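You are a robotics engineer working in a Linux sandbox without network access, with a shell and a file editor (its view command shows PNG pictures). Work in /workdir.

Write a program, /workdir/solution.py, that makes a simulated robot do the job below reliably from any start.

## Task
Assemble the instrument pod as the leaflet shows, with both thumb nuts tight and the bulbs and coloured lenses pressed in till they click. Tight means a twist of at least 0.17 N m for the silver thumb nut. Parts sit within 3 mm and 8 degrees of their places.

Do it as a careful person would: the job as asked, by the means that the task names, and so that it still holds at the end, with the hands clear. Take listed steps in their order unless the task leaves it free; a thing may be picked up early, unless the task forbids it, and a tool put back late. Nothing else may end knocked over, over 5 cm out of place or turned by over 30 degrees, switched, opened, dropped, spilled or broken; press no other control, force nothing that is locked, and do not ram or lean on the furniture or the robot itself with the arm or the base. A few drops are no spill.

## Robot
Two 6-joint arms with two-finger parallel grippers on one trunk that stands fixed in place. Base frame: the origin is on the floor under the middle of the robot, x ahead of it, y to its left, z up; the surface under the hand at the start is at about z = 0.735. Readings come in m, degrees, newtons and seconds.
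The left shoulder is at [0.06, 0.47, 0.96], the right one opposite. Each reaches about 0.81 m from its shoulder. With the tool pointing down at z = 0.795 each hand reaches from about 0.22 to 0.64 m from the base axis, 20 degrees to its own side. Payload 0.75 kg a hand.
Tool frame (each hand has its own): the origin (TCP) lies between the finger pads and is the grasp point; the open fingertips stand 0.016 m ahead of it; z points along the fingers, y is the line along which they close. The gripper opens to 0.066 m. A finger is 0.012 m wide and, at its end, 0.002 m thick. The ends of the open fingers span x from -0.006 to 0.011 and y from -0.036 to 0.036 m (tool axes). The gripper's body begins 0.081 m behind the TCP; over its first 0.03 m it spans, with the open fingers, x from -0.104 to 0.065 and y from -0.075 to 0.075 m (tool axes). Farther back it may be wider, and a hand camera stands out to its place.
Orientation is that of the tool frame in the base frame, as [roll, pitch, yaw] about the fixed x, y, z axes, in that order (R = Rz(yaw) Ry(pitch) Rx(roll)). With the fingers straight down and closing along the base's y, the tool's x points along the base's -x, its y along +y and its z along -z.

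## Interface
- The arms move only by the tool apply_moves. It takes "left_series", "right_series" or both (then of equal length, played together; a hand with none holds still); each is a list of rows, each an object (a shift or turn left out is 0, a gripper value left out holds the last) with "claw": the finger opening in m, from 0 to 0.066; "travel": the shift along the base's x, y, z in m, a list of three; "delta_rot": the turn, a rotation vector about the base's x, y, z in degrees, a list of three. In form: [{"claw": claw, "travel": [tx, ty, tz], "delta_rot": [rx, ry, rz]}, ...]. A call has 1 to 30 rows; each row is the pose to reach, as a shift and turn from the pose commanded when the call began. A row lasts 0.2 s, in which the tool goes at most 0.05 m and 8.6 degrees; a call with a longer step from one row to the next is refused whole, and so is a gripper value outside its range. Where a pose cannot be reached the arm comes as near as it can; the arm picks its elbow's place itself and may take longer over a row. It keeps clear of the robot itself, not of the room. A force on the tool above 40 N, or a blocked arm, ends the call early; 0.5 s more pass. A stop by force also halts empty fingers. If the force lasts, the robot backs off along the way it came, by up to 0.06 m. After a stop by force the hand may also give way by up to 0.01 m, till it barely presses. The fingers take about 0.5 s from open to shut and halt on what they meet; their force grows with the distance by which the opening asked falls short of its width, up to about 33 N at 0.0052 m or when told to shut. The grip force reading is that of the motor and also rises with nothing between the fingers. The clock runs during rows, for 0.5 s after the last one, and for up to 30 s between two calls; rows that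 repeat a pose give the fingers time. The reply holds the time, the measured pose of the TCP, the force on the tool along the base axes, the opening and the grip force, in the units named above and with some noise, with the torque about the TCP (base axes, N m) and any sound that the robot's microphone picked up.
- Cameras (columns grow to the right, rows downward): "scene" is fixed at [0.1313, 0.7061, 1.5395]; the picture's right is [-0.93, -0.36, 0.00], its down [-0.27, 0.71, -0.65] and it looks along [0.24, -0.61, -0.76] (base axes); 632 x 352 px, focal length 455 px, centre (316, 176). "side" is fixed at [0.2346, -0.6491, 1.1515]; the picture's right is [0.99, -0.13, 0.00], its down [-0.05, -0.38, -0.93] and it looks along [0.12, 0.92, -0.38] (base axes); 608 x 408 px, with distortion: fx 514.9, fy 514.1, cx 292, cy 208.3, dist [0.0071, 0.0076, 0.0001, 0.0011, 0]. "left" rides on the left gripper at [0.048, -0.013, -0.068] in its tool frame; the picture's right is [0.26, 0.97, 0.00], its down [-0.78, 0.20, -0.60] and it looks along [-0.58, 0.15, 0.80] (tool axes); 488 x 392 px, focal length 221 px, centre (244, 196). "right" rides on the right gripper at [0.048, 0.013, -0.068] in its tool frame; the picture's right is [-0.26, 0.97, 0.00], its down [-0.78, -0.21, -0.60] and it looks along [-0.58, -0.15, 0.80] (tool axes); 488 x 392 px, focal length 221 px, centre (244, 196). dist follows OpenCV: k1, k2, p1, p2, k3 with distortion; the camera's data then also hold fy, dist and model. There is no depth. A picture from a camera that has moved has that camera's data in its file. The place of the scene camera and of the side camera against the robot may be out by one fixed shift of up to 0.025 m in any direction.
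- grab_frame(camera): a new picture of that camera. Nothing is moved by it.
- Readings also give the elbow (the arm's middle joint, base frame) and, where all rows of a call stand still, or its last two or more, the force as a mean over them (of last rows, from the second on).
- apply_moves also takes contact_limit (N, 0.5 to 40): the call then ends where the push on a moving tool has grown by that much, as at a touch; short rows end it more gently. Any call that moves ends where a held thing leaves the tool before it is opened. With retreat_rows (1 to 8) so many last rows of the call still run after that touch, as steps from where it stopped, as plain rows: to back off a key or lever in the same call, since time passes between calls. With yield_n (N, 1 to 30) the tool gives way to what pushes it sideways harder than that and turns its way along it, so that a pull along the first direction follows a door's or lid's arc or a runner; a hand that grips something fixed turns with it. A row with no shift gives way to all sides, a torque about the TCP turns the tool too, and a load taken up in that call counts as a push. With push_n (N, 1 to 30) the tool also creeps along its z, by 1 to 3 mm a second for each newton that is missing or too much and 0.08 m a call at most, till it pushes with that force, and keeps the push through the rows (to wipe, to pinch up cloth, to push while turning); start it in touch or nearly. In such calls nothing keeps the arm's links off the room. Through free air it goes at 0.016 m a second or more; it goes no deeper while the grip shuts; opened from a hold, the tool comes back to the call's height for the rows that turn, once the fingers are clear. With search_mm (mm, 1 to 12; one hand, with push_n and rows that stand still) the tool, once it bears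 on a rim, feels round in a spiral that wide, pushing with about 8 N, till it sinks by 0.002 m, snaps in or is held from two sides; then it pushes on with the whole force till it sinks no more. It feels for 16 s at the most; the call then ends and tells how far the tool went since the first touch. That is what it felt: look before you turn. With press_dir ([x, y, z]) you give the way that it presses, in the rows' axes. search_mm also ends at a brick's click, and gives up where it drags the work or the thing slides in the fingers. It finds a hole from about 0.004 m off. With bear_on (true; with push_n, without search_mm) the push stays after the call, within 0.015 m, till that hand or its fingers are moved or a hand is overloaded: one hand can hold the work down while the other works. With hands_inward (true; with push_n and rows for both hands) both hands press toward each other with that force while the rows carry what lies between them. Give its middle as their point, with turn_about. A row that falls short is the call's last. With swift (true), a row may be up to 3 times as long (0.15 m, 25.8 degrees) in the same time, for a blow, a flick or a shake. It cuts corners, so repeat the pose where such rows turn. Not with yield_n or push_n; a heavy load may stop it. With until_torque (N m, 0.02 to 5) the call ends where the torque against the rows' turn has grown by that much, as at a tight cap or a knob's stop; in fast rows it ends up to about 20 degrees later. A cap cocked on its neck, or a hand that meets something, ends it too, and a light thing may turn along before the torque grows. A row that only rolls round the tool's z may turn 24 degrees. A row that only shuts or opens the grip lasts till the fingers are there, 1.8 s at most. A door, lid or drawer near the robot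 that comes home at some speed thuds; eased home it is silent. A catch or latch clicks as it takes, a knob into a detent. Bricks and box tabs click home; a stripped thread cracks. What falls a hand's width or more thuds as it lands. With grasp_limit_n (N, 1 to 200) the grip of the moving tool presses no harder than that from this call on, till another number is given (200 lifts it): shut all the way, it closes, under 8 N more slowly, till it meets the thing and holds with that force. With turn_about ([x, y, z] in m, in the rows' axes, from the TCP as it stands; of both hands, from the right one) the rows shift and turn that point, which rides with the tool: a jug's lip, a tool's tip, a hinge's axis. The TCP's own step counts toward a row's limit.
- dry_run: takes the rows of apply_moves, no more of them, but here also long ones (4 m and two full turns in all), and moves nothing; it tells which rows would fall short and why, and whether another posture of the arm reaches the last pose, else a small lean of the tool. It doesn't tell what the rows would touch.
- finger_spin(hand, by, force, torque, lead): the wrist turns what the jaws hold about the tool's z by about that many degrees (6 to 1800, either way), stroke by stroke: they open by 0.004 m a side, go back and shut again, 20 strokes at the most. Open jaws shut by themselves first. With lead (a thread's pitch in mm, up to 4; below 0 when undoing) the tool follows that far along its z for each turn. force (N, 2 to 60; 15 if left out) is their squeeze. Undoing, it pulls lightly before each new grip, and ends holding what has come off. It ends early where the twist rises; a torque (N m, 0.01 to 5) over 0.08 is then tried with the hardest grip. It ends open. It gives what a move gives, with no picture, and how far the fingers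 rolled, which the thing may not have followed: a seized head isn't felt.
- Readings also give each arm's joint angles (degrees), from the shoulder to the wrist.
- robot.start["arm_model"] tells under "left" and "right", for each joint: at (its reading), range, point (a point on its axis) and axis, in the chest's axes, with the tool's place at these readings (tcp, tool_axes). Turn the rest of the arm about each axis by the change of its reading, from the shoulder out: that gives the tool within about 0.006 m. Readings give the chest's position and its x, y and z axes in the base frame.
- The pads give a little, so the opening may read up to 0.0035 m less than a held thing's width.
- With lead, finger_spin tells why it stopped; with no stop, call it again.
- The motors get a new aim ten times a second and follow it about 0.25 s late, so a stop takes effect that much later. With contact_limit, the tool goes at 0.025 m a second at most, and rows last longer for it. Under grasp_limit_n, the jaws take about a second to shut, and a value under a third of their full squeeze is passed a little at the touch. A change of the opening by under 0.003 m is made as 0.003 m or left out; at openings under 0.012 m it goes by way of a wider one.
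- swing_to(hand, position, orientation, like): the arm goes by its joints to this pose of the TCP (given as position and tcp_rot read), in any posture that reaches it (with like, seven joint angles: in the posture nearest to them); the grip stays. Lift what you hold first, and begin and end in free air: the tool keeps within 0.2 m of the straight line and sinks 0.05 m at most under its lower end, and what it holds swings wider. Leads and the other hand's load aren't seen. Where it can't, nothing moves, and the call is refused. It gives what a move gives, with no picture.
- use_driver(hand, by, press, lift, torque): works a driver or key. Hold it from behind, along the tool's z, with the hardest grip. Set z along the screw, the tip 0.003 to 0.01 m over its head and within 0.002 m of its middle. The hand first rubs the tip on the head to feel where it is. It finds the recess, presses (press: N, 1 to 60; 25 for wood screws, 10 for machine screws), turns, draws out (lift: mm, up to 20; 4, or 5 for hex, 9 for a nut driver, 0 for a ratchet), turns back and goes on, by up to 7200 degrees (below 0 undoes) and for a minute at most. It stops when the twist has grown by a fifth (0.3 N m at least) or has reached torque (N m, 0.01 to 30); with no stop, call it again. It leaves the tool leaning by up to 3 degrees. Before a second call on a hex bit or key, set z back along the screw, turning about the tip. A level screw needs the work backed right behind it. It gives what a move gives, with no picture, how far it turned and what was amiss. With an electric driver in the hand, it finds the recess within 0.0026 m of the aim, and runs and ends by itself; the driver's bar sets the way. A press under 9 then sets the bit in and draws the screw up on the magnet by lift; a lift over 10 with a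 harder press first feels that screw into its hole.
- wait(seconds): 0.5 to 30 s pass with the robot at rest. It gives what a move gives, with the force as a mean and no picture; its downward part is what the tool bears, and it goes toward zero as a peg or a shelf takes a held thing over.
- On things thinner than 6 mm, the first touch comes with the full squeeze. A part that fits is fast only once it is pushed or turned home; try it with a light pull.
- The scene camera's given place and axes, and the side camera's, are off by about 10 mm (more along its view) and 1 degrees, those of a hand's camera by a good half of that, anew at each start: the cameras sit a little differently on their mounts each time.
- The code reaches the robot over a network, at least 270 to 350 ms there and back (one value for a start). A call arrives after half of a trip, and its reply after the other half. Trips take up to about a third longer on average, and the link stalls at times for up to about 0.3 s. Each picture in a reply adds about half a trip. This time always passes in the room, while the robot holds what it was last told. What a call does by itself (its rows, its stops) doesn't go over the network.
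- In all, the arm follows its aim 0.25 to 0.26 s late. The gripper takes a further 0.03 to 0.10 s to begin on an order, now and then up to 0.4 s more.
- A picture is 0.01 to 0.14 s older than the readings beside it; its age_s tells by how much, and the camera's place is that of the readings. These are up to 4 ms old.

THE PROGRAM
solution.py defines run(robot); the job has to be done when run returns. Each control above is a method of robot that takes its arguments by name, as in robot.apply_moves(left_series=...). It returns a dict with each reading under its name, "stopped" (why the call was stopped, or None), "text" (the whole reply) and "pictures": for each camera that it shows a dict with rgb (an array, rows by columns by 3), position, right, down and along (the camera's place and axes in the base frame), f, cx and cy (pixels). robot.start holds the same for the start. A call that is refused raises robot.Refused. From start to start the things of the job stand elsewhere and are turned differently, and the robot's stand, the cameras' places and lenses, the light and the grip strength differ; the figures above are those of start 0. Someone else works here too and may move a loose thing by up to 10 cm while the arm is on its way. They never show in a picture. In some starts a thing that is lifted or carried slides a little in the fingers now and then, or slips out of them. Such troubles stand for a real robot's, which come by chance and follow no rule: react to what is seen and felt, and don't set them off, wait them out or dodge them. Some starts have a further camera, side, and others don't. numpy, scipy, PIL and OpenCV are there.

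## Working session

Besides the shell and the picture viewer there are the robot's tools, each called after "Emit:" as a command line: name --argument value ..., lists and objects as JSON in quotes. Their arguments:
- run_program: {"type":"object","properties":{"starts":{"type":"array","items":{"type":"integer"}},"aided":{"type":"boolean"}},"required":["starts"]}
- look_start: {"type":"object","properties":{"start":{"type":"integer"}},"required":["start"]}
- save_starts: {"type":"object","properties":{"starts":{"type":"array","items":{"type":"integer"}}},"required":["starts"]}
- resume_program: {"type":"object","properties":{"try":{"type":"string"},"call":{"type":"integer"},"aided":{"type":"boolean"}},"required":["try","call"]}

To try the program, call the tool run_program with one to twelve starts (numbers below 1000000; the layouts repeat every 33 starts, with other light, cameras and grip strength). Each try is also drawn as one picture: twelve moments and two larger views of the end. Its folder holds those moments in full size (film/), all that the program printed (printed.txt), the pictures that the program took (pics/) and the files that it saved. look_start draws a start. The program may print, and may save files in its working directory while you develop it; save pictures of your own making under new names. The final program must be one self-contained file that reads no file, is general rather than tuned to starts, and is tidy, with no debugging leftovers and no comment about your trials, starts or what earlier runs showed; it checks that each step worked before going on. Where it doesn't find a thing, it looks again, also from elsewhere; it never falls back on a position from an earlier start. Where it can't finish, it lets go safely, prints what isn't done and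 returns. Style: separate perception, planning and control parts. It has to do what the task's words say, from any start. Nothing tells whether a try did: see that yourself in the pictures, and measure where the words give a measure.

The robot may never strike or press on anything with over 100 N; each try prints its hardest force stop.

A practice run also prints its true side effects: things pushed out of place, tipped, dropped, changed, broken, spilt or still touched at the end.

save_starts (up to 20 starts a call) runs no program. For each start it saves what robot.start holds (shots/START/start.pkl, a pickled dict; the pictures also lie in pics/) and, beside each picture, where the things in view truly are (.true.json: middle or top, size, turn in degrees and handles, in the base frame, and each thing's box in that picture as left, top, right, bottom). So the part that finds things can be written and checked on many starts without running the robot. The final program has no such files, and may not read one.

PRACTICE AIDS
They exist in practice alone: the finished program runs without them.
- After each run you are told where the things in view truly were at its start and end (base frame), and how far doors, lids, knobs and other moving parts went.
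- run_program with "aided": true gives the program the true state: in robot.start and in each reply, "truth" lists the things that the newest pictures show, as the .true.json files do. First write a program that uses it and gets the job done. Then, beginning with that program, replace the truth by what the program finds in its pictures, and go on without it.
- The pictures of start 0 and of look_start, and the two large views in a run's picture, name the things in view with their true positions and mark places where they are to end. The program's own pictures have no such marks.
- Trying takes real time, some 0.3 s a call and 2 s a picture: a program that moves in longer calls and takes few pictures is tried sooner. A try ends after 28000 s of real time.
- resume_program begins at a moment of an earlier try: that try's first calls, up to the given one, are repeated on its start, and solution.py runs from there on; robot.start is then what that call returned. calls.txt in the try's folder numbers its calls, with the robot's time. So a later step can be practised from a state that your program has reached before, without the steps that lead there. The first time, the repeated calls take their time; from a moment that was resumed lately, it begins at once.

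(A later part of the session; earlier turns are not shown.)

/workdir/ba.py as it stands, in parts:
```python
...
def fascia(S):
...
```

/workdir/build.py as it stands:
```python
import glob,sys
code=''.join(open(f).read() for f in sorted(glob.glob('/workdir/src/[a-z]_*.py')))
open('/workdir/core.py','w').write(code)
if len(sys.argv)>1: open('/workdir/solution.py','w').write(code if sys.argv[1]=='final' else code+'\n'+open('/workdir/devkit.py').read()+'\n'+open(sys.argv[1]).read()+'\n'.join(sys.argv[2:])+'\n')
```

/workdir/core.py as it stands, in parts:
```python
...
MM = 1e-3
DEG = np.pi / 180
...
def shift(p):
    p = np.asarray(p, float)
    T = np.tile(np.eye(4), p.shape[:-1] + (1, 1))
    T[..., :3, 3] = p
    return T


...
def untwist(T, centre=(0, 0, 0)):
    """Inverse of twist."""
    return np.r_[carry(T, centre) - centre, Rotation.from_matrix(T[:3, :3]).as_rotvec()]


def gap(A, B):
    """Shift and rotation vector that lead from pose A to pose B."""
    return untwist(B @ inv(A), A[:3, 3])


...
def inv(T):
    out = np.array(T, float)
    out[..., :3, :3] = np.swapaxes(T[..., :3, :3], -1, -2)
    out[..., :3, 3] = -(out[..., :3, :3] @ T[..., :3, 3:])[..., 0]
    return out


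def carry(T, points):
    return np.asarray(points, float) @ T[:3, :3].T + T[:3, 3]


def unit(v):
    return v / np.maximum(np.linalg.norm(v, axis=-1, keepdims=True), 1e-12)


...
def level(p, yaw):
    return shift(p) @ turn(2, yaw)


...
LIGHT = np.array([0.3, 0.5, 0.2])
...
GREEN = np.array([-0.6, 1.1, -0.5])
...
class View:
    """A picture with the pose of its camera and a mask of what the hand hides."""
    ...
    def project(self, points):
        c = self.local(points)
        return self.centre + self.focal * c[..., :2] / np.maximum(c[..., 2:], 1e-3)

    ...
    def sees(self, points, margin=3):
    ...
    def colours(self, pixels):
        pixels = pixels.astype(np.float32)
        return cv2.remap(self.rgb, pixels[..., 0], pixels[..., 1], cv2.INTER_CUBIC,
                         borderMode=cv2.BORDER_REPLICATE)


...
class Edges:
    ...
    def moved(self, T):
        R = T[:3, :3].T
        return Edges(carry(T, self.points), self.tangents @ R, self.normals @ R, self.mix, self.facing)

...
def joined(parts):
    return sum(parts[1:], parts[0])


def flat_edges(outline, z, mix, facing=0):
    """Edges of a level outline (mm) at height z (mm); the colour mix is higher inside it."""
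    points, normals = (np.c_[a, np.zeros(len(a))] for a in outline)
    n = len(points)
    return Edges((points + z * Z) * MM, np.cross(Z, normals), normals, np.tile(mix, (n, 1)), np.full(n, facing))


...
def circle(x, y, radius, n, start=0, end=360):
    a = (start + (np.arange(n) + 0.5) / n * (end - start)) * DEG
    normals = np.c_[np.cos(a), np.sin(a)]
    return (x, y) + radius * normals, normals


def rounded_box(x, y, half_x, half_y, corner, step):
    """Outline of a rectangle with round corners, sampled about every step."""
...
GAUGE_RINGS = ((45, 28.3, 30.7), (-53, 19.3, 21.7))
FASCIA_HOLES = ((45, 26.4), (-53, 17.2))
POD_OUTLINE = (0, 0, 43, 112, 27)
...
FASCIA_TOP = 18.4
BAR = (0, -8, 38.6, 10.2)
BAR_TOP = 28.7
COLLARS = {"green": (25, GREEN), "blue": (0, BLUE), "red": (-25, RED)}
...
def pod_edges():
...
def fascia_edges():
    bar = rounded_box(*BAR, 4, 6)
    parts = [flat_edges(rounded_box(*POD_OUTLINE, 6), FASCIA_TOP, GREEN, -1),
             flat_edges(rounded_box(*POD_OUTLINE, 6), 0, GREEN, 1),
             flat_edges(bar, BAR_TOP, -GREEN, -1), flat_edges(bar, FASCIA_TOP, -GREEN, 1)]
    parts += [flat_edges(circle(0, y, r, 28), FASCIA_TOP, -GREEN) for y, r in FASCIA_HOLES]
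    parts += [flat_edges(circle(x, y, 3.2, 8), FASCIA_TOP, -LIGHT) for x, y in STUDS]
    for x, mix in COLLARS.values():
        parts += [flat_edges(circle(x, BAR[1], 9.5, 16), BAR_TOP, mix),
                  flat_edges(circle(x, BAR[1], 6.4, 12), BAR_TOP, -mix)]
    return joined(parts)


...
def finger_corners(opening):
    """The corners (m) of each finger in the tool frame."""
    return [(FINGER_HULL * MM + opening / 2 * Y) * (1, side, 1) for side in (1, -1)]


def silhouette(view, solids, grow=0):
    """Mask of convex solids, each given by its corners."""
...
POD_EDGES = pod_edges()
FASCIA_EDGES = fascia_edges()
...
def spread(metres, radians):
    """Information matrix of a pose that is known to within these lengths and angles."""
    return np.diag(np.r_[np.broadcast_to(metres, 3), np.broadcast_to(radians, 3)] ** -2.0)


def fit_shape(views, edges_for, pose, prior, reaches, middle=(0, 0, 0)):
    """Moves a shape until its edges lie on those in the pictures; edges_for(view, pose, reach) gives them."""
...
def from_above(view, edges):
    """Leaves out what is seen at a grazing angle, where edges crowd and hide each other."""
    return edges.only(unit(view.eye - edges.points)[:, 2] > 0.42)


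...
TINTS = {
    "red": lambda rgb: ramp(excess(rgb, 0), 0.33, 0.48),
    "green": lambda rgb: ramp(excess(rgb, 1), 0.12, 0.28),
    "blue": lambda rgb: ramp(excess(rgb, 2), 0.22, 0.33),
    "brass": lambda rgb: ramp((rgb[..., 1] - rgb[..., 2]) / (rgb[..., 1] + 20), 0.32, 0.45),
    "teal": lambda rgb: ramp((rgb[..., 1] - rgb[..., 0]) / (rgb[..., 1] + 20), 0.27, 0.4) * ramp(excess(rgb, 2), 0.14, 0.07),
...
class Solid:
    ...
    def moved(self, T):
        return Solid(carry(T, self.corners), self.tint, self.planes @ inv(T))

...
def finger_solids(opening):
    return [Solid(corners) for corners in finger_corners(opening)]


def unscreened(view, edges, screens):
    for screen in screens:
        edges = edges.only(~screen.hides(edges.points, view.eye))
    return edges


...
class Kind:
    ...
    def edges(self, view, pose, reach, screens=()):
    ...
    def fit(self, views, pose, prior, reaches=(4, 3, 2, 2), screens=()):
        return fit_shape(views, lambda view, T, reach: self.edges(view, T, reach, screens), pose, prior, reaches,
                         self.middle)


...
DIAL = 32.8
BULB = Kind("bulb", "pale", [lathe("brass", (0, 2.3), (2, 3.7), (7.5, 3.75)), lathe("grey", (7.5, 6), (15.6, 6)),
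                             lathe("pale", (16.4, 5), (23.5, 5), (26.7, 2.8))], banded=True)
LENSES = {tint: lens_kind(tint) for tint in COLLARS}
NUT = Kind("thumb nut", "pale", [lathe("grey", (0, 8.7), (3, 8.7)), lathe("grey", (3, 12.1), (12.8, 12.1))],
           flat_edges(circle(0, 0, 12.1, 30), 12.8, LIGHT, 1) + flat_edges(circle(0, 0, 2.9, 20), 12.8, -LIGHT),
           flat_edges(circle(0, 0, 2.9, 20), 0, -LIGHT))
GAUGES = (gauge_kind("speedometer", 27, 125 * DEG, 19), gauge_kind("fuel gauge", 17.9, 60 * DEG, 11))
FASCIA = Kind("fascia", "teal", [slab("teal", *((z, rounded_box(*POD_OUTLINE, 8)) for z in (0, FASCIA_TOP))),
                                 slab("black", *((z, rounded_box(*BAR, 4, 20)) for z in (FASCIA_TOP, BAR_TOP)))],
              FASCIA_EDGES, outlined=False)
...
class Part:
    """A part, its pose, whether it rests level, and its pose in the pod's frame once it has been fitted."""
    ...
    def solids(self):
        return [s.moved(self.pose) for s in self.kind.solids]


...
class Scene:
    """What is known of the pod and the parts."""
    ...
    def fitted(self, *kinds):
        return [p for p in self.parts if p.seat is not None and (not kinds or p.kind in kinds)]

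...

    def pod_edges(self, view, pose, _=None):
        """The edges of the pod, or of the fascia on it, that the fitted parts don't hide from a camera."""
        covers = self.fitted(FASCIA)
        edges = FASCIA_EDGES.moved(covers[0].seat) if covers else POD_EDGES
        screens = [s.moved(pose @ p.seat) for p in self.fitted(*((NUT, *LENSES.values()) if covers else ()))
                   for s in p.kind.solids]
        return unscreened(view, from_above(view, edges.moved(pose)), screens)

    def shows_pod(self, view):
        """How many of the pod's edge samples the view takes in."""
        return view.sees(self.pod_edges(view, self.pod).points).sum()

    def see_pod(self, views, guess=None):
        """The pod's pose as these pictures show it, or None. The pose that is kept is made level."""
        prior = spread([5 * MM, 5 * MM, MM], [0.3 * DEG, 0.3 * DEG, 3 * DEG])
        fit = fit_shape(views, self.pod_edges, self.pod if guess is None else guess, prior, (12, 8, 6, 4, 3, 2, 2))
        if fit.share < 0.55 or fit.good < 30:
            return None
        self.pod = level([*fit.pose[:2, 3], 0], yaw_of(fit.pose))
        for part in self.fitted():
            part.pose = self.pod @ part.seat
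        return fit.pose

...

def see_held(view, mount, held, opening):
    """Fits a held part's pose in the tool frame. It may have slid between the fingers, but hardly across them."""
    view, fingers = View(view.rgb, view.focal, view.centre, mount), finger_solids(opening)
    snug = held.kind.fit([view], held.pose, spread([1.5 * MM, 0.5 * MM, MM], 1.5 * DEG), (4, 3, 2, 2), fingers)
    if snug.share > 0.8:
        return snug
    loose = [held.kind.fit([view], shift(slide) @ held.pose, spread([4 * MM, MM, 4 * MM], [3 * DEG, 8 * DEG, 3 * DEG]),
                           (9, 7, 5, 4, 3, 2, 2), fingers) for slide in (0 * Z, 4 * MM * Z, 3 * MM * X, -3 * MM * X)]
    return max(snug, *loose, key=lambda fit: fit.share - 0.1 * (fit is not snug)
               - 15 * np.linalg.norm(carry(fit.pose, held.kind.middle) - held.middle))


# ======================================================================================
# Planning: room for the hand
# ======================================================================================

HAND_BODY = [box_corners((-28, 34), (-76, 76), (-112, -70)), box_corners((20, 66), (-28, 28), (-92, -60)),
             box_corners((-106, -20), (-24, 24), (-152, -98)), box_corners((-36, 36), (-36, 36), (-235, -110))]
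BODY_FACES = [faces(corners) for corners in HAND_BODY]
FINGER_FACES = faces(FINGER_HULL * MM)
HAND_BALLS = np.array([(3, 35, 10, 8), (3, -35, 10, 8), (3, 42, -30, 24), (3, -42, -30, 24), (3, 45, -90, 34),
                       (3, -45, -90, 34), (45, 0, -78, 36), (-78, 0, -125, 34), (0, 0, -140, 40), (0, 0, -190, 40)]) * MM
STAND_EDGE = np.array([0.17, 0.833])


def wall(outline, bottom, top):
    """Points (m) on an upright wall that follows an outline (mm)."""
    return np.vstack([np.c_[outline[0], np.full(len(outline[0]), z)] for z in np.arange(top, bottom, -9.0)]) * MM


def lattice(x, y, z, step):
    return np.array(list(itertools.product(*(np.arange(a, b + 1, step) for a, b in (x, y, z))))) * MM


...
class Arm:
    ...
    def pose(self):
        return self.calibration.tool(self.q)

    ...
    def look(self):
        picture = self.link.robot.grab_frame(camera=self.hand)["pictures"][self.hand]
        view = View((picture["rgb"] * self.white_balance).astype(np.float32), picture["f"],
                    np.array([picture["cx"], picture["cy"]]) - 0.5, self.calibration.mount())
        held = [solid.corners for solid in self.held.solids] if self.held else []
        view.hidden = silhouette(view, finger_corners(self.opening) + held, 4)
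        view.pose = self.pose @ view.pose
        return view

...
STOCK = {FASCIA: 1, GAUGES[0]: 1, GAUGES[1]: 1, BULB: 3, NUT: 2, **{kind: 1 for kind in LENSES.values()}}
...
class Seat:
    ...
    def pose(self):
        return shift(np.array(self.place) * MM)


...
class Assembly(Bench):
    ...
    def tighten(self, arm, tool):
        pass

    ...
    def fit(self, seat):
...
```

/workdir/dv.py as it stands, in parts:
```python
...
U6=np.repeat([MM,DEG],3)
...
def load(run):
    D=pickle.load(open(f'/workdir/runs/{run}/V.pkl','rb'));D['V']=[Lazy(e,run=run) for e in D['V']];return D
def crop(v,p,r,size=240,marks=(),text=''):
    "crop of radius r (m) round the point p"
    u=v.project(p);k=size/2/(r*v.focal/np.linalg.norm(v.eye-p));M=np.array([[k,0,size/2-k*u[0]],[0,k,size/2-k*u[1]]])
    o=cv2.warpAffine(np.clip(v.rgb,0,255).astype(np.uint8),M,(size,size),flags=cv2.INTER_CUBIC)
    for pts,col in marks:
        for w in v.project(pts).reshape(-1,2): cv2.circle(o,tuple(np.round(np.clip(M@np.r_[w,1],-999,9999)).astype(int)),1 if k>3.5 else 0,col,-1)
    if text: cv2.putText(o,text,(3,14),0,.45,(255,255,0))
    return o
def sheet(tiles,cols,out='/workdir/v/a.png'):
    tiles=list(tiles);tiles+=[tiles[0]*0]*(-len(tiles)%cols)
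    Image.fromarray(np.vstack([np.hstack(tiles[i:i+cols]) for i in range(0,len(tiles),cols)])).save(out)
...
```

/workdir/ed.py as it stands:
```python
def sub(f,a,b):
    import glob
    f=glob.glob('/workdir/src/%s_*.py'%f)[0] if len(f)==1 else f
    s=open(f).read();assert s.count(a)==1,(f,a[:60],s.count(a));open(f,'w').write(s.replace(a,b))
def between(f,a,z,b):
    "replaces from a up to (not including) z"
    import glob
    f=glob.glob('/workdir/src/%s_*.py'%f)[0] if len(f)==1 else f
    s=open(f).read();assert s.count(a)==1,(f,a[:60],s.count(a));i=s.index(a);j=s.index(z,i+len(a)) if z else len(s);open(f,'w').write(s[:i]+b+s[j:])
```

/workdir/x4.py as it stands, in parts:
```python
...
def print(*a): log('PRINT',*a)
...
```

```bash
cd /workdir && cat > a.py <<'E'
from ed import *
sub('c','FASCIA_HOLES = ((45, 26.4), (-53, 17.2))','FASCIA_HOLES = ((45, 26.6), (-53, 17.6))')
sub('c','BAR = (0, -8, 38.6, 10.2)\nBAR_TOP = 28.7','BAR = (0, -8, 38.8, 10.8)\nBAR_TOP = 28.5')
sub('c','bar = rounded_box(*BAR, 4, 6)','bar = rounded_box(*BAR, 3.4, 6)')
sub('c','flat_edges(rounded_box(*POD_OUTLINE, 6), 0, GREEN, 1),','flat_edges(rounded_box(*POD_OUTLINE, 6), 1.2, GREEN, 1),')
sub('c','circle(x, y, 3.2, 8)','circle(x, y, 3.4, 8)')
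sub('c','circle(x, BAR[1], 9.5, 16)','circle(x, BAR[1], 9.3, 16)')
sub('c','circle(x, BAR[1], 6.4, 12)','circle(x, BAR[1], 6.8, 12)')
E
python3 a.py; python3 build.py; sed -n 5,75p runs/013_start4/log.txt | cut -c1-150; grep -h "heard" runs/01[3-7]*/log.txt | sed 's/.*heard/heard/' | cut -c1-60 | sort | uniq -c; cat runs/017_start1/log.txt | cut -c1-170 | sed -n 5,70p
```

```text
[54 67s] SEAT bulb (25, -8, 4.5)
[66 107s]   inspect bulb left [-63 154 6] 0.63/t89 0.62/t90 0.62/t90 0.60/t89 0.60/t78u views 3
[66 107s] PICK bulb left final 37/-52 cost 1.6 open 24/24
[74 120s]   pick score 0.40 [-0.1 -1.0 0.3 1.6 -0.0 -0.2]
[75 123s]   settle [1.0 -0.5 0.7 -0.2 0.2 -0.1]
[77 124s]   held 0.82/55 [-0.2 -1.1 0.4 0.0 -2.0 -0.1] open 10.8
[79 127s]   held 0.74/52 [-0.1 -0.0 0.4 0.4 0.3 0.8] open 10.8
[83 134s]   pod 0.93/70 [-0.5 0.3 0.0 0.0 -0.0 -0.1]
[85 137s]   held 0.76/51 [0.2 0.0 -0.0 -0.3 -0.1 -0.4] open 10.8
[85 137s]   pod 0.93/114 [0.2 0.2 -0.5 0.1 -0.1 -0.1]
[87 141s]   settle [0.1 0.2 -0.3 0.2 -0.1 0.0]
[89 144s]   push 3 [0.0 0.0 -0.0 -0.2 0.1 0.1] [-0 0 -0]
[89 144s]   height 1.5
[90 144s]   truth bulb [25 -8 21] t2 y-90; pod [0 0] 0
[91 146s]   push 6 [-0.1 0.1 -0.1 -0.2 0.2 0.1] [-0 0 4]
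[92 148s]   push 9 [-0.1 -0.1 -0.3 -0.3 0.3 -0.0] [0 -1 6]
[93 149s]   push 12 [-0.1 -0.0 -0.4 -0.3 0.3 -0.0] [-0 0 10]
[94 151s]   push 15 [-0.1 0.0 -0.6 -0.3 0.3 0.0] [1 -1 14]
[95 152s]   push 18 [0.1 -0.1 -0.6 -0.4 0.3 -0.0] [1 -2 16]
[96 154s]    > apply_moves None heard: snap
[96 154s]   push 21 [-0.5 0.1 -1.8 -0.3 0.5 0.1] [2 -1 18]
[97 156s]   push 7 [-0.4 0.2 0.5 0.0 0.1 0.1] [0 -0 7]
[98 157s]   push 1 [-0.1 -0.1 0.2 0.0 -0.0 -0.0] [0 -2 1]
[102 164s]   pod 0.91/239 [-0.7 -0.2 -0.6 0.2 -0.1 0.2]
[102 164s]   confirm score 0.41 [-1.8 2.3 0.2 0.2 -0.1 -6.3]
[102 164s]   truth bulb [25 -8 18] t0 y-90; pod [-1 0] 0
[102 164s] SEAT bulb (0, -8, 4.5)
[111 182s]   inspect bulb left [-168 141 -4] 0.64/t89 0.64/t89 0.61/t90 0.61/t89 0.60/t89u views 3
[111 182s] PICK bulb left relay -31/-30 cost 2.9 open 24/24
[117 195s]   pick score 0.82 [-0.5 0.5 0.1 -0.0 -0.0 -0.2]
[118 198s]   settle [0.1 0.1 0.8 0.0 -0.0 0.2]
[120 199s]   held 0.80/75 [0.4 -0.3 0.8 -0.2 0.3 0.1] open 10.8
[122 202s]   held 0.80/74 [-0.2 0.1 0.4 0.0 0.0 -0.2] open 10.8
[126 207s]   held 0.79/71 [-0.4 0.1 0.7 0.0 -0.1 -0.0] open 10.8
[141 230s]   inspect bulb left [-69 130 6] 0.71/t89 0.70/t89 0.66/t86u 0.64/t86u 0.63/t90 views 3
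[141 230s] PICK bulb left final 45/-45 cost 0.5 open 24/24
[149 242s]   pick score 0.36 [-0.9 0.3 -0.7 0.2 -0.3 4.1]
[150 245s]   settle [0.1 0.2 0.3 0.0 0.1 0.1]
[152 246s]   held 0.51/32 [-0.1 -1.2 1.4 -1.7 4.7 -1.8] open 10.8
[154 250s]   held 0.71/46 [0.1 0.1 0.1 -0.1 3.5 -0.3] open 10.8
[160 259s]   pod 0.97/167 [-0.6 0.3 -0.5 0.1 -0.1 -0.0]
[162 262s]   held 0.70/46 [0.2 -0.2 -1.4 -0.5 -3.7 -0.2] open 10.8
[162 262s]   pod 0.95/175 [0.4 -0.4 -0.3 0.0 -0.2 -0.1]
[165 267s]   settle [-0.0 -0.0 -0.2 0.0 -0.1 0.1]
[167 271s]   push 3 [0.3 -0.4 1.3 -0.1 -0.2 0.1] [0 0 1]
[167 271s]   height 2.8
[168 271s]   truth bulb [0 -8 21] t6 y-74; bulb [25 -8 18] t0 y-90; pod [-1 0] 0
[169 273s]   push 6 [0.4 -0.4 1.7 -0.3 -0.2 0.1] [1 -2 3]
[170 274s]   push 9 [-0.2 -0.2 0.6 -0.3 -0.1 -0.1] [1 -0 8]
[171 276s]   push 12 [-0.3 -0.1 0.3 -0.3 -0.1 0.2] [1 -3 11]
[172 277s]   push 15 [-0.3 -0.1 0.1 -0.3 0.1 0.1] [0 0 12]
[173 279s]   push 18 [-0.6 -0.2 -0.3 -0.2 0.1 -0.0] [-0 -0 15]
[174 280s]    > apply_moves None heard: snap
[174 280s]   push 21 [-0.9 0.3 -1.1 -0.3 0.4 0.2] [1 -1 17]
[175 282s]   push 7 [-0.1 0.2 0.4 -0.1 0.1 0.1] [-0 -0 5]
[176 284s]   push 1 [-0.1 0.1 0.1 0.0 0.0 0.0] [0 -1 0]
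[180 290s]   pod 0.93/255 [-0.9 0.7 -0.2 0.1 -0.2 0.0]
[180 290s]   confirm score 0.44 [-2.2 1.9 0.4 0.2 0.1 0.9]
[180 290s]   truth bulb [0 -8 18] t0 y-75; bulb [25 -8 18] t0 y-90; pod [-2 1] 0
[180 290s] SEAT bulb (-25, -8, 4.5)
[184 304s]   inspect bulb left [-92 277 6] 0.81/t89 0.80/t90 0.76/t83u 0.75/t89u 0.74/t89u views 2
[184 304s] PICK bulb left relay -16/-15 cost 3.2 open 20/24
[189 320s]   pick score 0.86 [-0.4 0.2 0.3 0.3 -0.2 0.1]
[190 323s]   settle [0.1 1.1 0.8 0.1 -0.0 -0.0]
[192 324s]   held 0.72/57 [0.4 -0.2 0.3 0.0 0.9 0.1] open 10.8
[194 327s]   held 0.72/57 [-0.0 0.0 -0.2 0.0 1.3 -0.0] open 10.8
[196 330s]   held 0.80/63 [0.0 -0.1 -0.0 0.2 0.0 -0.6] open 10.8
[204 343s]   inspect bulb left [-8 249 6] 0.80/t90 0.79/t90 0.74/t86u 0.73/t85u 0.72/t92u views 2
[204 343s] PICK bulb left final 52/-38 cost 0.7 open 24/24
[210 352s]   pick score 0.36 [-1.2 -1.2 0.0 -0.9 -0.4 0.8]
[211 355s]   settle [0.1 0.2 0.8 0.1 -0.1 0.1]
      2 heard: snap
      4 heard: thud
      1 heard: thud | stopped (right hand): the held thing left the 
[54 67s] CK 3
[54 67s] SEAT speedometer (0, 45, 3)
[59 95s]   inspect speedometer left [-54 345 8] 0.85/t0 0.85/t0 0.80/t0u 0.50/t91 0.49/t89 views 2
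[59 95s] PICK speedometer left final -15/-15 cost 0.1 open 66/66
[64 103s]   pick score 0.82 [0.5 0.1 -1.1 0.2 -0.8 1.0]
[66 108s]   settle [0.1 0.3 0.5 0.1 -0.0 0.0]
[68 109s]   held 0.90/104 [-0.3 0.1 0.2 0.4 -0.5 -0.1] open 55.4
[70 112s]   held 0.88/98 [-0.8 0.1 3.0 -0.6 0.1 -0.3] open 55.4
[73 118s]    > swing_to stopped (left hand): the held thing left the tool; the commanded pose is now the measured one stopped (left hand): the held thing left the tool; t
[73 118s]   FAILED in fit the left arm was stopped on its way: stopped (left hand): the held thing left the tool; the commanded pose is now the measured one
[73 118s] PRINT Trying again: the left arm was stopped on its way: stopped (left hand): the held thing left the tool; the commanded pose is now the measured one
[73 118s] SEAT speedometer (0, 45, 3)
[81 130s]   inspect speedometer left [6 47 33] 0.59/t94 0.58/t93 0.58/t93 0.56/t94 0.49/t92 views 3
[81 130s]   FAILED in plan no way was found to bring the speedometer to its place
[81 130s]   FAILED in fit no way was found to bring the speedometer to its place
[81 130s] GAVE UP 3 no way was found to bring the speedometer to its place
[81 130s] CK 4
[81 130s] SEAT fuel gauge (0, -53, 3)
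[85 137s]   inspect fuel gauge left [133 230 18] 0.89/t1 0.89/t1 0.84/t1u 0.84/t1u 0.84/t1u views 2
[85 137s] PICK fuel gauge left final 31/30 cost 0.6 open 52/52
[89 143s]   pick score 0.80 [0.3 0.9 -0.7 -0.7 0.2 0.1]
[90 147s]   settle [-0.1 1.2 1.3 0.2 -0.2 -0.1]
[92 148s]   held 0.65/94 [-0.6 0.6 0.8 -0.2 0.8 -0.7] open 37.6
[94 152s]   held 0.63/91 [0.0 -0.0 -0.2 -0.0 -0.4 -0.4] open 37.6
[98 157s]   pod 0.95/114 [-0.1 -0.7 -0.3 0.0 0.0 0.1]
[101 160s]   held 0.67/97 [0.1 0.1 0.2 0.1 -0.1 0.6] open 37.6
[101 160s]   pod 0.82/109 [0.2 -0.3 -0.4 -0.1 -0.4 0.2]
[102 163s]   settle [0.7 0.5 -0.8 0.1 0.1 -0.1]
[104 167s]   push 3 [0.6 1.6 0.1 0.1 -0.1 0.2] [2 -3 1]
[104 167s]   height 0.6
[105 167s]   truth gauge [2 -52 22] t1 y1; pod [0 1] 0
[106 169s]   push 1 [-0.4 0.5 -0.4 0.1 0.1 0.1] [1 -2 -1]
[110 174s]   pod 0.78/197 [-0.7 2.0 -1.1 0.1 -0.2 -0.0]
[110 174s]   confirm score 0.77 [0.2 0.4 -0.9 -0.2 0.2 -1.8]
[110 174s]   truth gauge [2 -52 21] t0 y1; pod [0 1] 0
[110 174s] CK 5
[110 174s] SEAT fascia (0, 0, 17.3)
[118 186s]   inspect fascia right [118 -1 15] 0.68/t0 0.68/t0 0.65/t0 0.65/t0 0.63/t0u views 3
[118 186s] PICK fascia right final -15/-15 cost 0.3 open 32/32
[123 195s]   pick score 0.74 [-0.4 -0.5 -0.6 -0.3 0.2 0.1]
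[124 198s]   settle [0.7 -1.3 0.9 -0.1 -0.1 -0.0]
[126 199s]   held 0.52/105 [0.4 0.4 0.0 0.2 -0.3 -0.0] open 21.1
[128 202s]   held 0.52/105 [-0.1 -0.1 0.5 0.4 0.3 0.0] open 21.1
[132 207s]   pod 0.94/159 [2.0 2.3 1.0 0.2 -0.1 -0.0]
[135 211s]   held 0.48/97 [-0.2 -0.0 0.1 0.1 0.3 0.1] open 21.1
[137 215s]   settle [0.3 0.2 1.1 0.0 -0.0 0.1]
[139 220s]   push 3 [4.4 4.3 15.9 1.2 -1.3 0.3] [-1 -2 12]
[139 220s]   height 16.8
[140 220s]   truth fascia [4 6 49] t0 y0; pod [0 2] 0
[142 223s]   held 0.53/107 [-0.3 0.1 -0.2 -0.5 -1.2 -0.0] open 21.1
[144 227s]   settle [0.2 -0.7 -0.4 -0.1 0.0 0.3]
[146 232s]   push 3 [3.0 4.0 16.1 1.1 -1.3 0.4] [-2 -4 11]
[146 232s]   height 17.0
[147 232s]   truth fascia [3 6 49] t1 y1; pod [1 2] 0
[149 234s]   held 0.54/108 [-0.0 0.1 -0.2 -0.4 -0.5 -0.0] open 21.1
[152 240s]   settle [-0.7 0.0 0.7 -0.1 -0.2 -0.1]
[154 245s]   push 3 [3.9 3.8 15.3 1.1 -1.1 0.3] [-3 -3 13]
[154 245s]   height 16.1
[155 245s]   truth fascia [1 1 48] t1 y0; pod [5 7] 0
[157 247s]   held 0.52/106 [0.0 0.1 -0.1 -0.4 0.1 -0.0] open 21.1
[160 253s]   settle [-0.1 -1.2 0.3 -0.2 0.1 -0.2]
[162 258s]   push 3 [4.0 3.3 15.8 1.2 -1.2 0.3] [-2 -5 13]
[162 258s]   height 16.6
[163 258s]   truth fascia [-2 0 49] t2 y-1; pod [5 7] 1
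[165 261s]   held 0.51/102 [0.2 0.1 -0.3 -0.5 0.7 0.2] open 21.1
[168 266s]   settle [-0.7 -0.8 0.2 -0.0 -0.1 0.0]
```

```bash
cd /workdir && cat > a.py <<'E'
from dv import *
D=load('013_start4');T=[]
for c,x in((102,25),(180,0),(180,25),(180,-25),(102,0)):
    e=[e for e in D['V'] if e['call']==c][-1];v=e['v'];sc=Scene();pod=sc.see_pod([v]);P=pod@shift([x*MM,-.008,.0045])
    f=BULB.fit([v],P,spread(MM,.3*DEG),(2,2))
    glass=BULB.solids[2].moved(P);pts=carry(P,np.c_[circle(0,0,3,12)[0],np.full(12,24)]*MM)
    print(c,x,f.share,untwist(f.pose@inv(P),P[:3,3])/U6,TINTS['pale'](v.colours(v.project(pts[None]))).mean(),v.colours(v.project(pts[None])).mean(1))
    T.append(crop(v,carry(P,BULB.middle),.025,280,[(BULB.edges(v,P,2).points,(255,0,255))]))
sheet(T,5)
E
python3 a.py
```

```text
102 25 0.7021276595744681 [0.07 0.09 0.28 0.02 0.   0.  ] 1.0 [[212.9  206.67 191.88]]
180 0 0.8085106382978723 [ 0.23 -0.05  0.02 -0.   -0.04  0.  ] 1.0 [[211.76 205.05 189.16]]
180 25 0.6086956521739131 [0.15 0.25 0.33 0.05 0.01 0.  ] 1.0 [[208.83 201.52 183.32]]
180 -25 0.3137254901960784 [ 0.4  -0.5   0.31 -0.    0.   -0.  ] 0.0 [[68.17 60.79 49.52]]
102 0 0.37254901960784315 [ 0.51 -0.49  0.3   0.   -0.02 -0.  ] 0.0 [[73.78 65.77 54.44]]
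```

View /workdir/v/a.png

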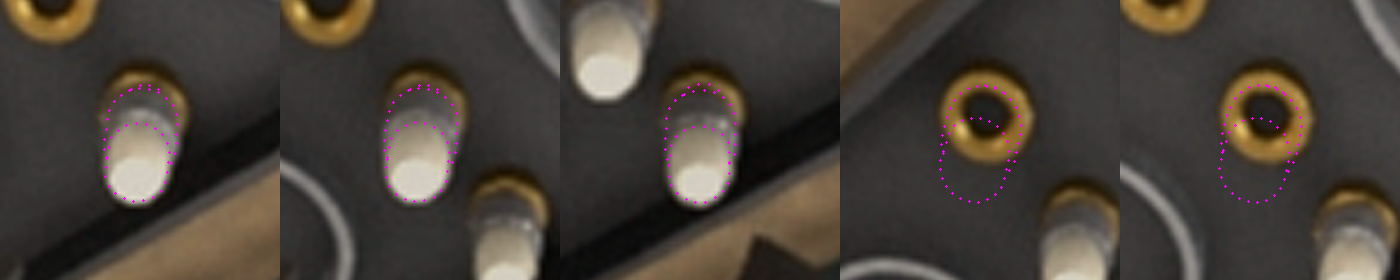

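```bash
cd /workdir
cat > a.py <<'E'
from ed import *
# ---------------- perception
between('e','def see_held(',None,'''def see_held(view, mount, held, opening):
    """Fits a held part's pose in the tool frame. It may have slid between the fingers, or more rarely turned."""
    view, fingers = View(view.rgb, view.focal, view.centre, mount), finger_solids(opening)
    spin = np.r_[0, 0, 0, held.pose[:3, 2]] * 2 * DEG

    def fit(slide, metres, degrees, reaches):
        scatter = np.diag(np.r_[np.multiply(metres, MM), np.multiply(degrees, DEG)] ** 2) + np.outer(spin, spin)
        return held.kind.fit([view], shift(slide * MM) @ held.pose, np.linalg.inv(scatter), reaches, fingers)

    snug = fit(0 * Z, (1.5, 0.5, 1), (0.3, 0.3, 0.3), (4, 3, 2, 2))
    if snug.share > 0.8:
        return snug
    far, down = (9, 7, 5, 4, 3, 2, 2), unit(X * held.pose[0, 2] + Z * held.pose[2, 2])
    others = [(fit(slide, (4, 1, 4), (0.3, 0.3, 0.3), far), 0.08) for slide in (0 * Z, 4 * Z, 3 * X, -3 * X, -4 * down)]
    others.append((fit(0 * Z, (4, 1, 4), (3, 8, 3), far), 0.2))
    return max((snug, 0), *others, key=lambda option: option[0].share - option[1]
               - 15 * np.linalg.norm(carry(option[0].pose, held.kind.middle) - held.middle))[0]


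def hidden_by_hand(view, opening, held):
    """Mask of what the fingers and the held part hide from a camera that is posed in the tool frame."""
    mask = silhouette(view, [solid.corners for solid in held.solids] if held else [], 4)
    if held and held.kind is FASCIA:
        holes = [np.c_[circle(0, y, r - 2.5, 24)[0], np.full(24, FASCIA_TOP)] * MM for y, r in FASCIA_HOLES]
        mask &= ~silhouette(view, [carry(held.pose, hole) for hole in holes])
    return mask | silhouette(view, finger_corners(opening), 4)


def stands_at(view, kind, pose):
    """Whether the top of a bulb or a lens shows its tint where the pose puts it."""
    points = carry(pose, np.c_[circle(0, 0, 2.5, 12)[0] * MM, np.full(12, kind.height - 2.5 * MM)])[None]
    return (TINTS[kind.tint](view.colours(view.project(points))) * view.sees(points)).mean() > 0.7
''')
sub('e','''    far, down = (9, 7, 5, 4, 3, 2, 2), unit(X * held.pose[0, 2] + Z * held.pose[2, 2])
    others = [(fit(slide, (4, 1, 4), (0.3, 0.3, 0.3), far), 0.08) for slide in (0 * Z, 4 * Z, 3 * X, -3 * X, -4 * down)]''',
'''    far = (9, 7, 5, 4, 3, 2, 2)
    others = [(fit(slide, (4, 1, 4), (0.3, 0.3, 0.3), far), 0.08) for slide in (0 * Z, 4 * Z, 3 * X, -3 * X)]''')
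between('e','    def pod_edges(self, view, pose, _=None):','    def shows_pod(','''    def pod_edges(self, view, pose, _=None):
        """The edges of the pod, or of the fascia on it, that the fitted parts don't hide from a camera."""
        covers = self.fitted(FASCIA)
        edges = FASCIA_EDGES.moved(covers[0].seat) if covers else POD_EDGES
        screens = [s.moved(pose @ p.seat) for p in self.fitted(*((NUT, *LENSES.values()) if covers else ()))
                   for s in p.kind.solids]
        return unscreened(view, from_above(view, edges.moved(pose)), screens)

    def dial_edges(self, view, pose, _=None):
        """The fitted gauges' dials, which are all that shows of the pod through the holes of a held fascia."""
        return joined([(p.kind.marks + flat_edges(circle(0, 0, p.kind.radius / MM - 5.2, 40), DIAL + 0.7, LIGHT))
                       .moved(pose @ p.seat) for p in self.fitted(*GAUGES)])

''')
between('e','    def see_pod(','        if fit.share < 0.55','''    def see_pod(self, views, guess=None, edges=None):
        """The pod's pose as these pictures show it, or None. The pose that is kept is made level."""
        prior = spread([5 * MM, 5 * MM, MM], [0.3 * DEG, 0.3 * DEG, 3 * DEG])
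        fit = fit_shape(views, edges or self.pod_edges, self.pod if guess is None else guess, prior,
                        (12, 8, 6, 4, 3, 2, 2))
''')
between('g','        held = [solid.corners for solid in self.held.solids] if self.held else []','        view.pose = self.pose @ view.pose','        view.hidden = hidden_by_hand(view, self.opening, self.held)\n')
E
python3 a.py; python3 build.py; cat > b.py <<'E'
from dv import *
for run,calls,emp in(('017_start4',(180,185,189,191),(84,150)),('017_start1',(130,135,142,149,157,165),(110,))):
  D=load(run);sc=Scene();ck=[c for c in D['CK'] if c['n']==5][0];sc.pod=ck['pod']
  sc.parts=[Part({k.name:k for k in STOCK}[n],*r) for n,*r in ck['parts']];T=[]
  for e in D['V']:
    if e['call'] in emp:
        pod=sc.see_pod([e['v']])
        for p in sc.fitted(*GAUGES):
            f=p.kind.fit([e['v']],pod@p.seat,spread([MM,MM,.3*MM],[.2*DEG,.2*DEG,4*DEG]));print(e['call'],p.kind.name,f.share,f.good,untwist(inv(p.seat)@inv(pod)@f.pose)/U6)
            if f.share>.6 and f.good>70: p.seat=inv(pod)@f.pose
  p0=sc.pod
  for e in D['V']:
    if e['call'] in calls and e['held']:
        v=e['v'];mount=inv(e['tool'])@v.pose;h=Part(FASCIA,e['held'][1]);h.pose=see_held(v,mount,h,e['opening']).pose
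        v.hidden=hidden_by_hand(View(v.rgb,v.focal,v.centre,mount),e['opening'],h)
        for d in(0,.02):
            f=fit_shape([v],sc.dial_edges,shift(d*X)@p0,spread([5*MM,5*MM,.3*MM],[.1*DEG,.1*DEG,3*DEG]),(12,8,6,4,3,2,2));print(e['call'],d,'%.2f/%d'%(f.share,f.good),gap(p0,f.pose)/U6,end=' | ')
        print([t['centre'] for t in e['truth'] if 'pod back' in t['name']])
E
python3 b.py
```

```text
84 speedometer 0.781021897810219 107 [ 0.86 -1.25  0.52 -0.03 -0.07  0.54]
84 fuel gauge 0.27419354838709675 17 [ 1.74 -1.99  0.21 -0.01  0.01 -0.28]
150 speedometer 0.7704918032786885 47 [-0.02  1.03  0.15  0.08 -0.08  0.97]
150 fuel gauge 0.7301587301587301 92 [ 0.51 -0.66  0.44  0.   -0.01  0.31]
180 0 0.83/60 [-4.45 -1.5   0.11 -0.01 -0.   -1.51] | 180 0.02 0.38/17 [20.07  1.95  0.01  0.   -0.   -2.36] | [[0.415, 0.019, 0.77]]
185 0 0.91/72 [0.2  1.68 0.61 0.01 0.   0.18] | 185 0.02 0.13/10 [19.05  0.79 -0.02 -0.    0.   -3.06] | [[0.415, 0.019, 0.77]]
189 0 0.84/77 [ 3.21 -2.14  0.53  0.01  0.01  0.33] | 189 0.02 0.22/18 [15.74 -3.54 -0.01 -0.   -0.   -0.02] | [[0.418, 0.015, 0.77]]
191 0 0.91/78 [ 2.74 -1.83  0.69 -0.    0.    0.26] | 191 0.02 0.28/21 [17.29 -3.49 -0.01 -0.    0.    1.8 ] | [[0.418, 0.015, 0.77]]
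110 fuel gauge 0.7401574803149606 94 [ 0.51  0.06  0.45  0.01  0.02 -1.4 ]
130 0 0.96/27 [ 0.9   0.03  0.06 -0.01 -0.    0.3 ] | 130 0.02 0.50/1 [21.06 -3.15  0.    0.    0.    0.32] | [[0.365, -0.029, 0.77]]
135 0 0.82/41 [-0.08 -0.53  0.16 -0.02  0.    1.01] | 135 0.02 0.54/7 [18.28 -0.03  0.   -0.   -0.   -0.57] | [[0.365, -0.029, 0.77]]
142 0 0.84/46 [-0.08  0.16  0.18 -0.02  0.    1.45] | 142 0.02 0.38/5 [17.87 -2.16  0.01 -0.   -0.   -0.71] | [[0.365, -0.028, 0.77]]
149 0 0.76/42 [ 0.9   0.44  0.19 -0.02  0.    0.97] | 149 0.02 0.46/6 [18.21 -1.95  0.01 -0.   -0.   -0.6 ] | [[0.366, -0.028, 0.77]]
157 0 0.78/28 [ 4.31  4.73  0.09 -0.01  0.    1.81] | 157 0.02 0.00/0 [20.66  0.39 -0.    0.    0.    0.22] | [[0.37, -0.023, 0.77]]
165 0 0.41/11 [ 4.37  4.85 -0.   -0.    0.    1.53] | 165 0.02 0.39/11 [ 9.03  4.97 -0.   -0.   -0.   -3.72] | [[0.37, -0.023, 0.77]]
```

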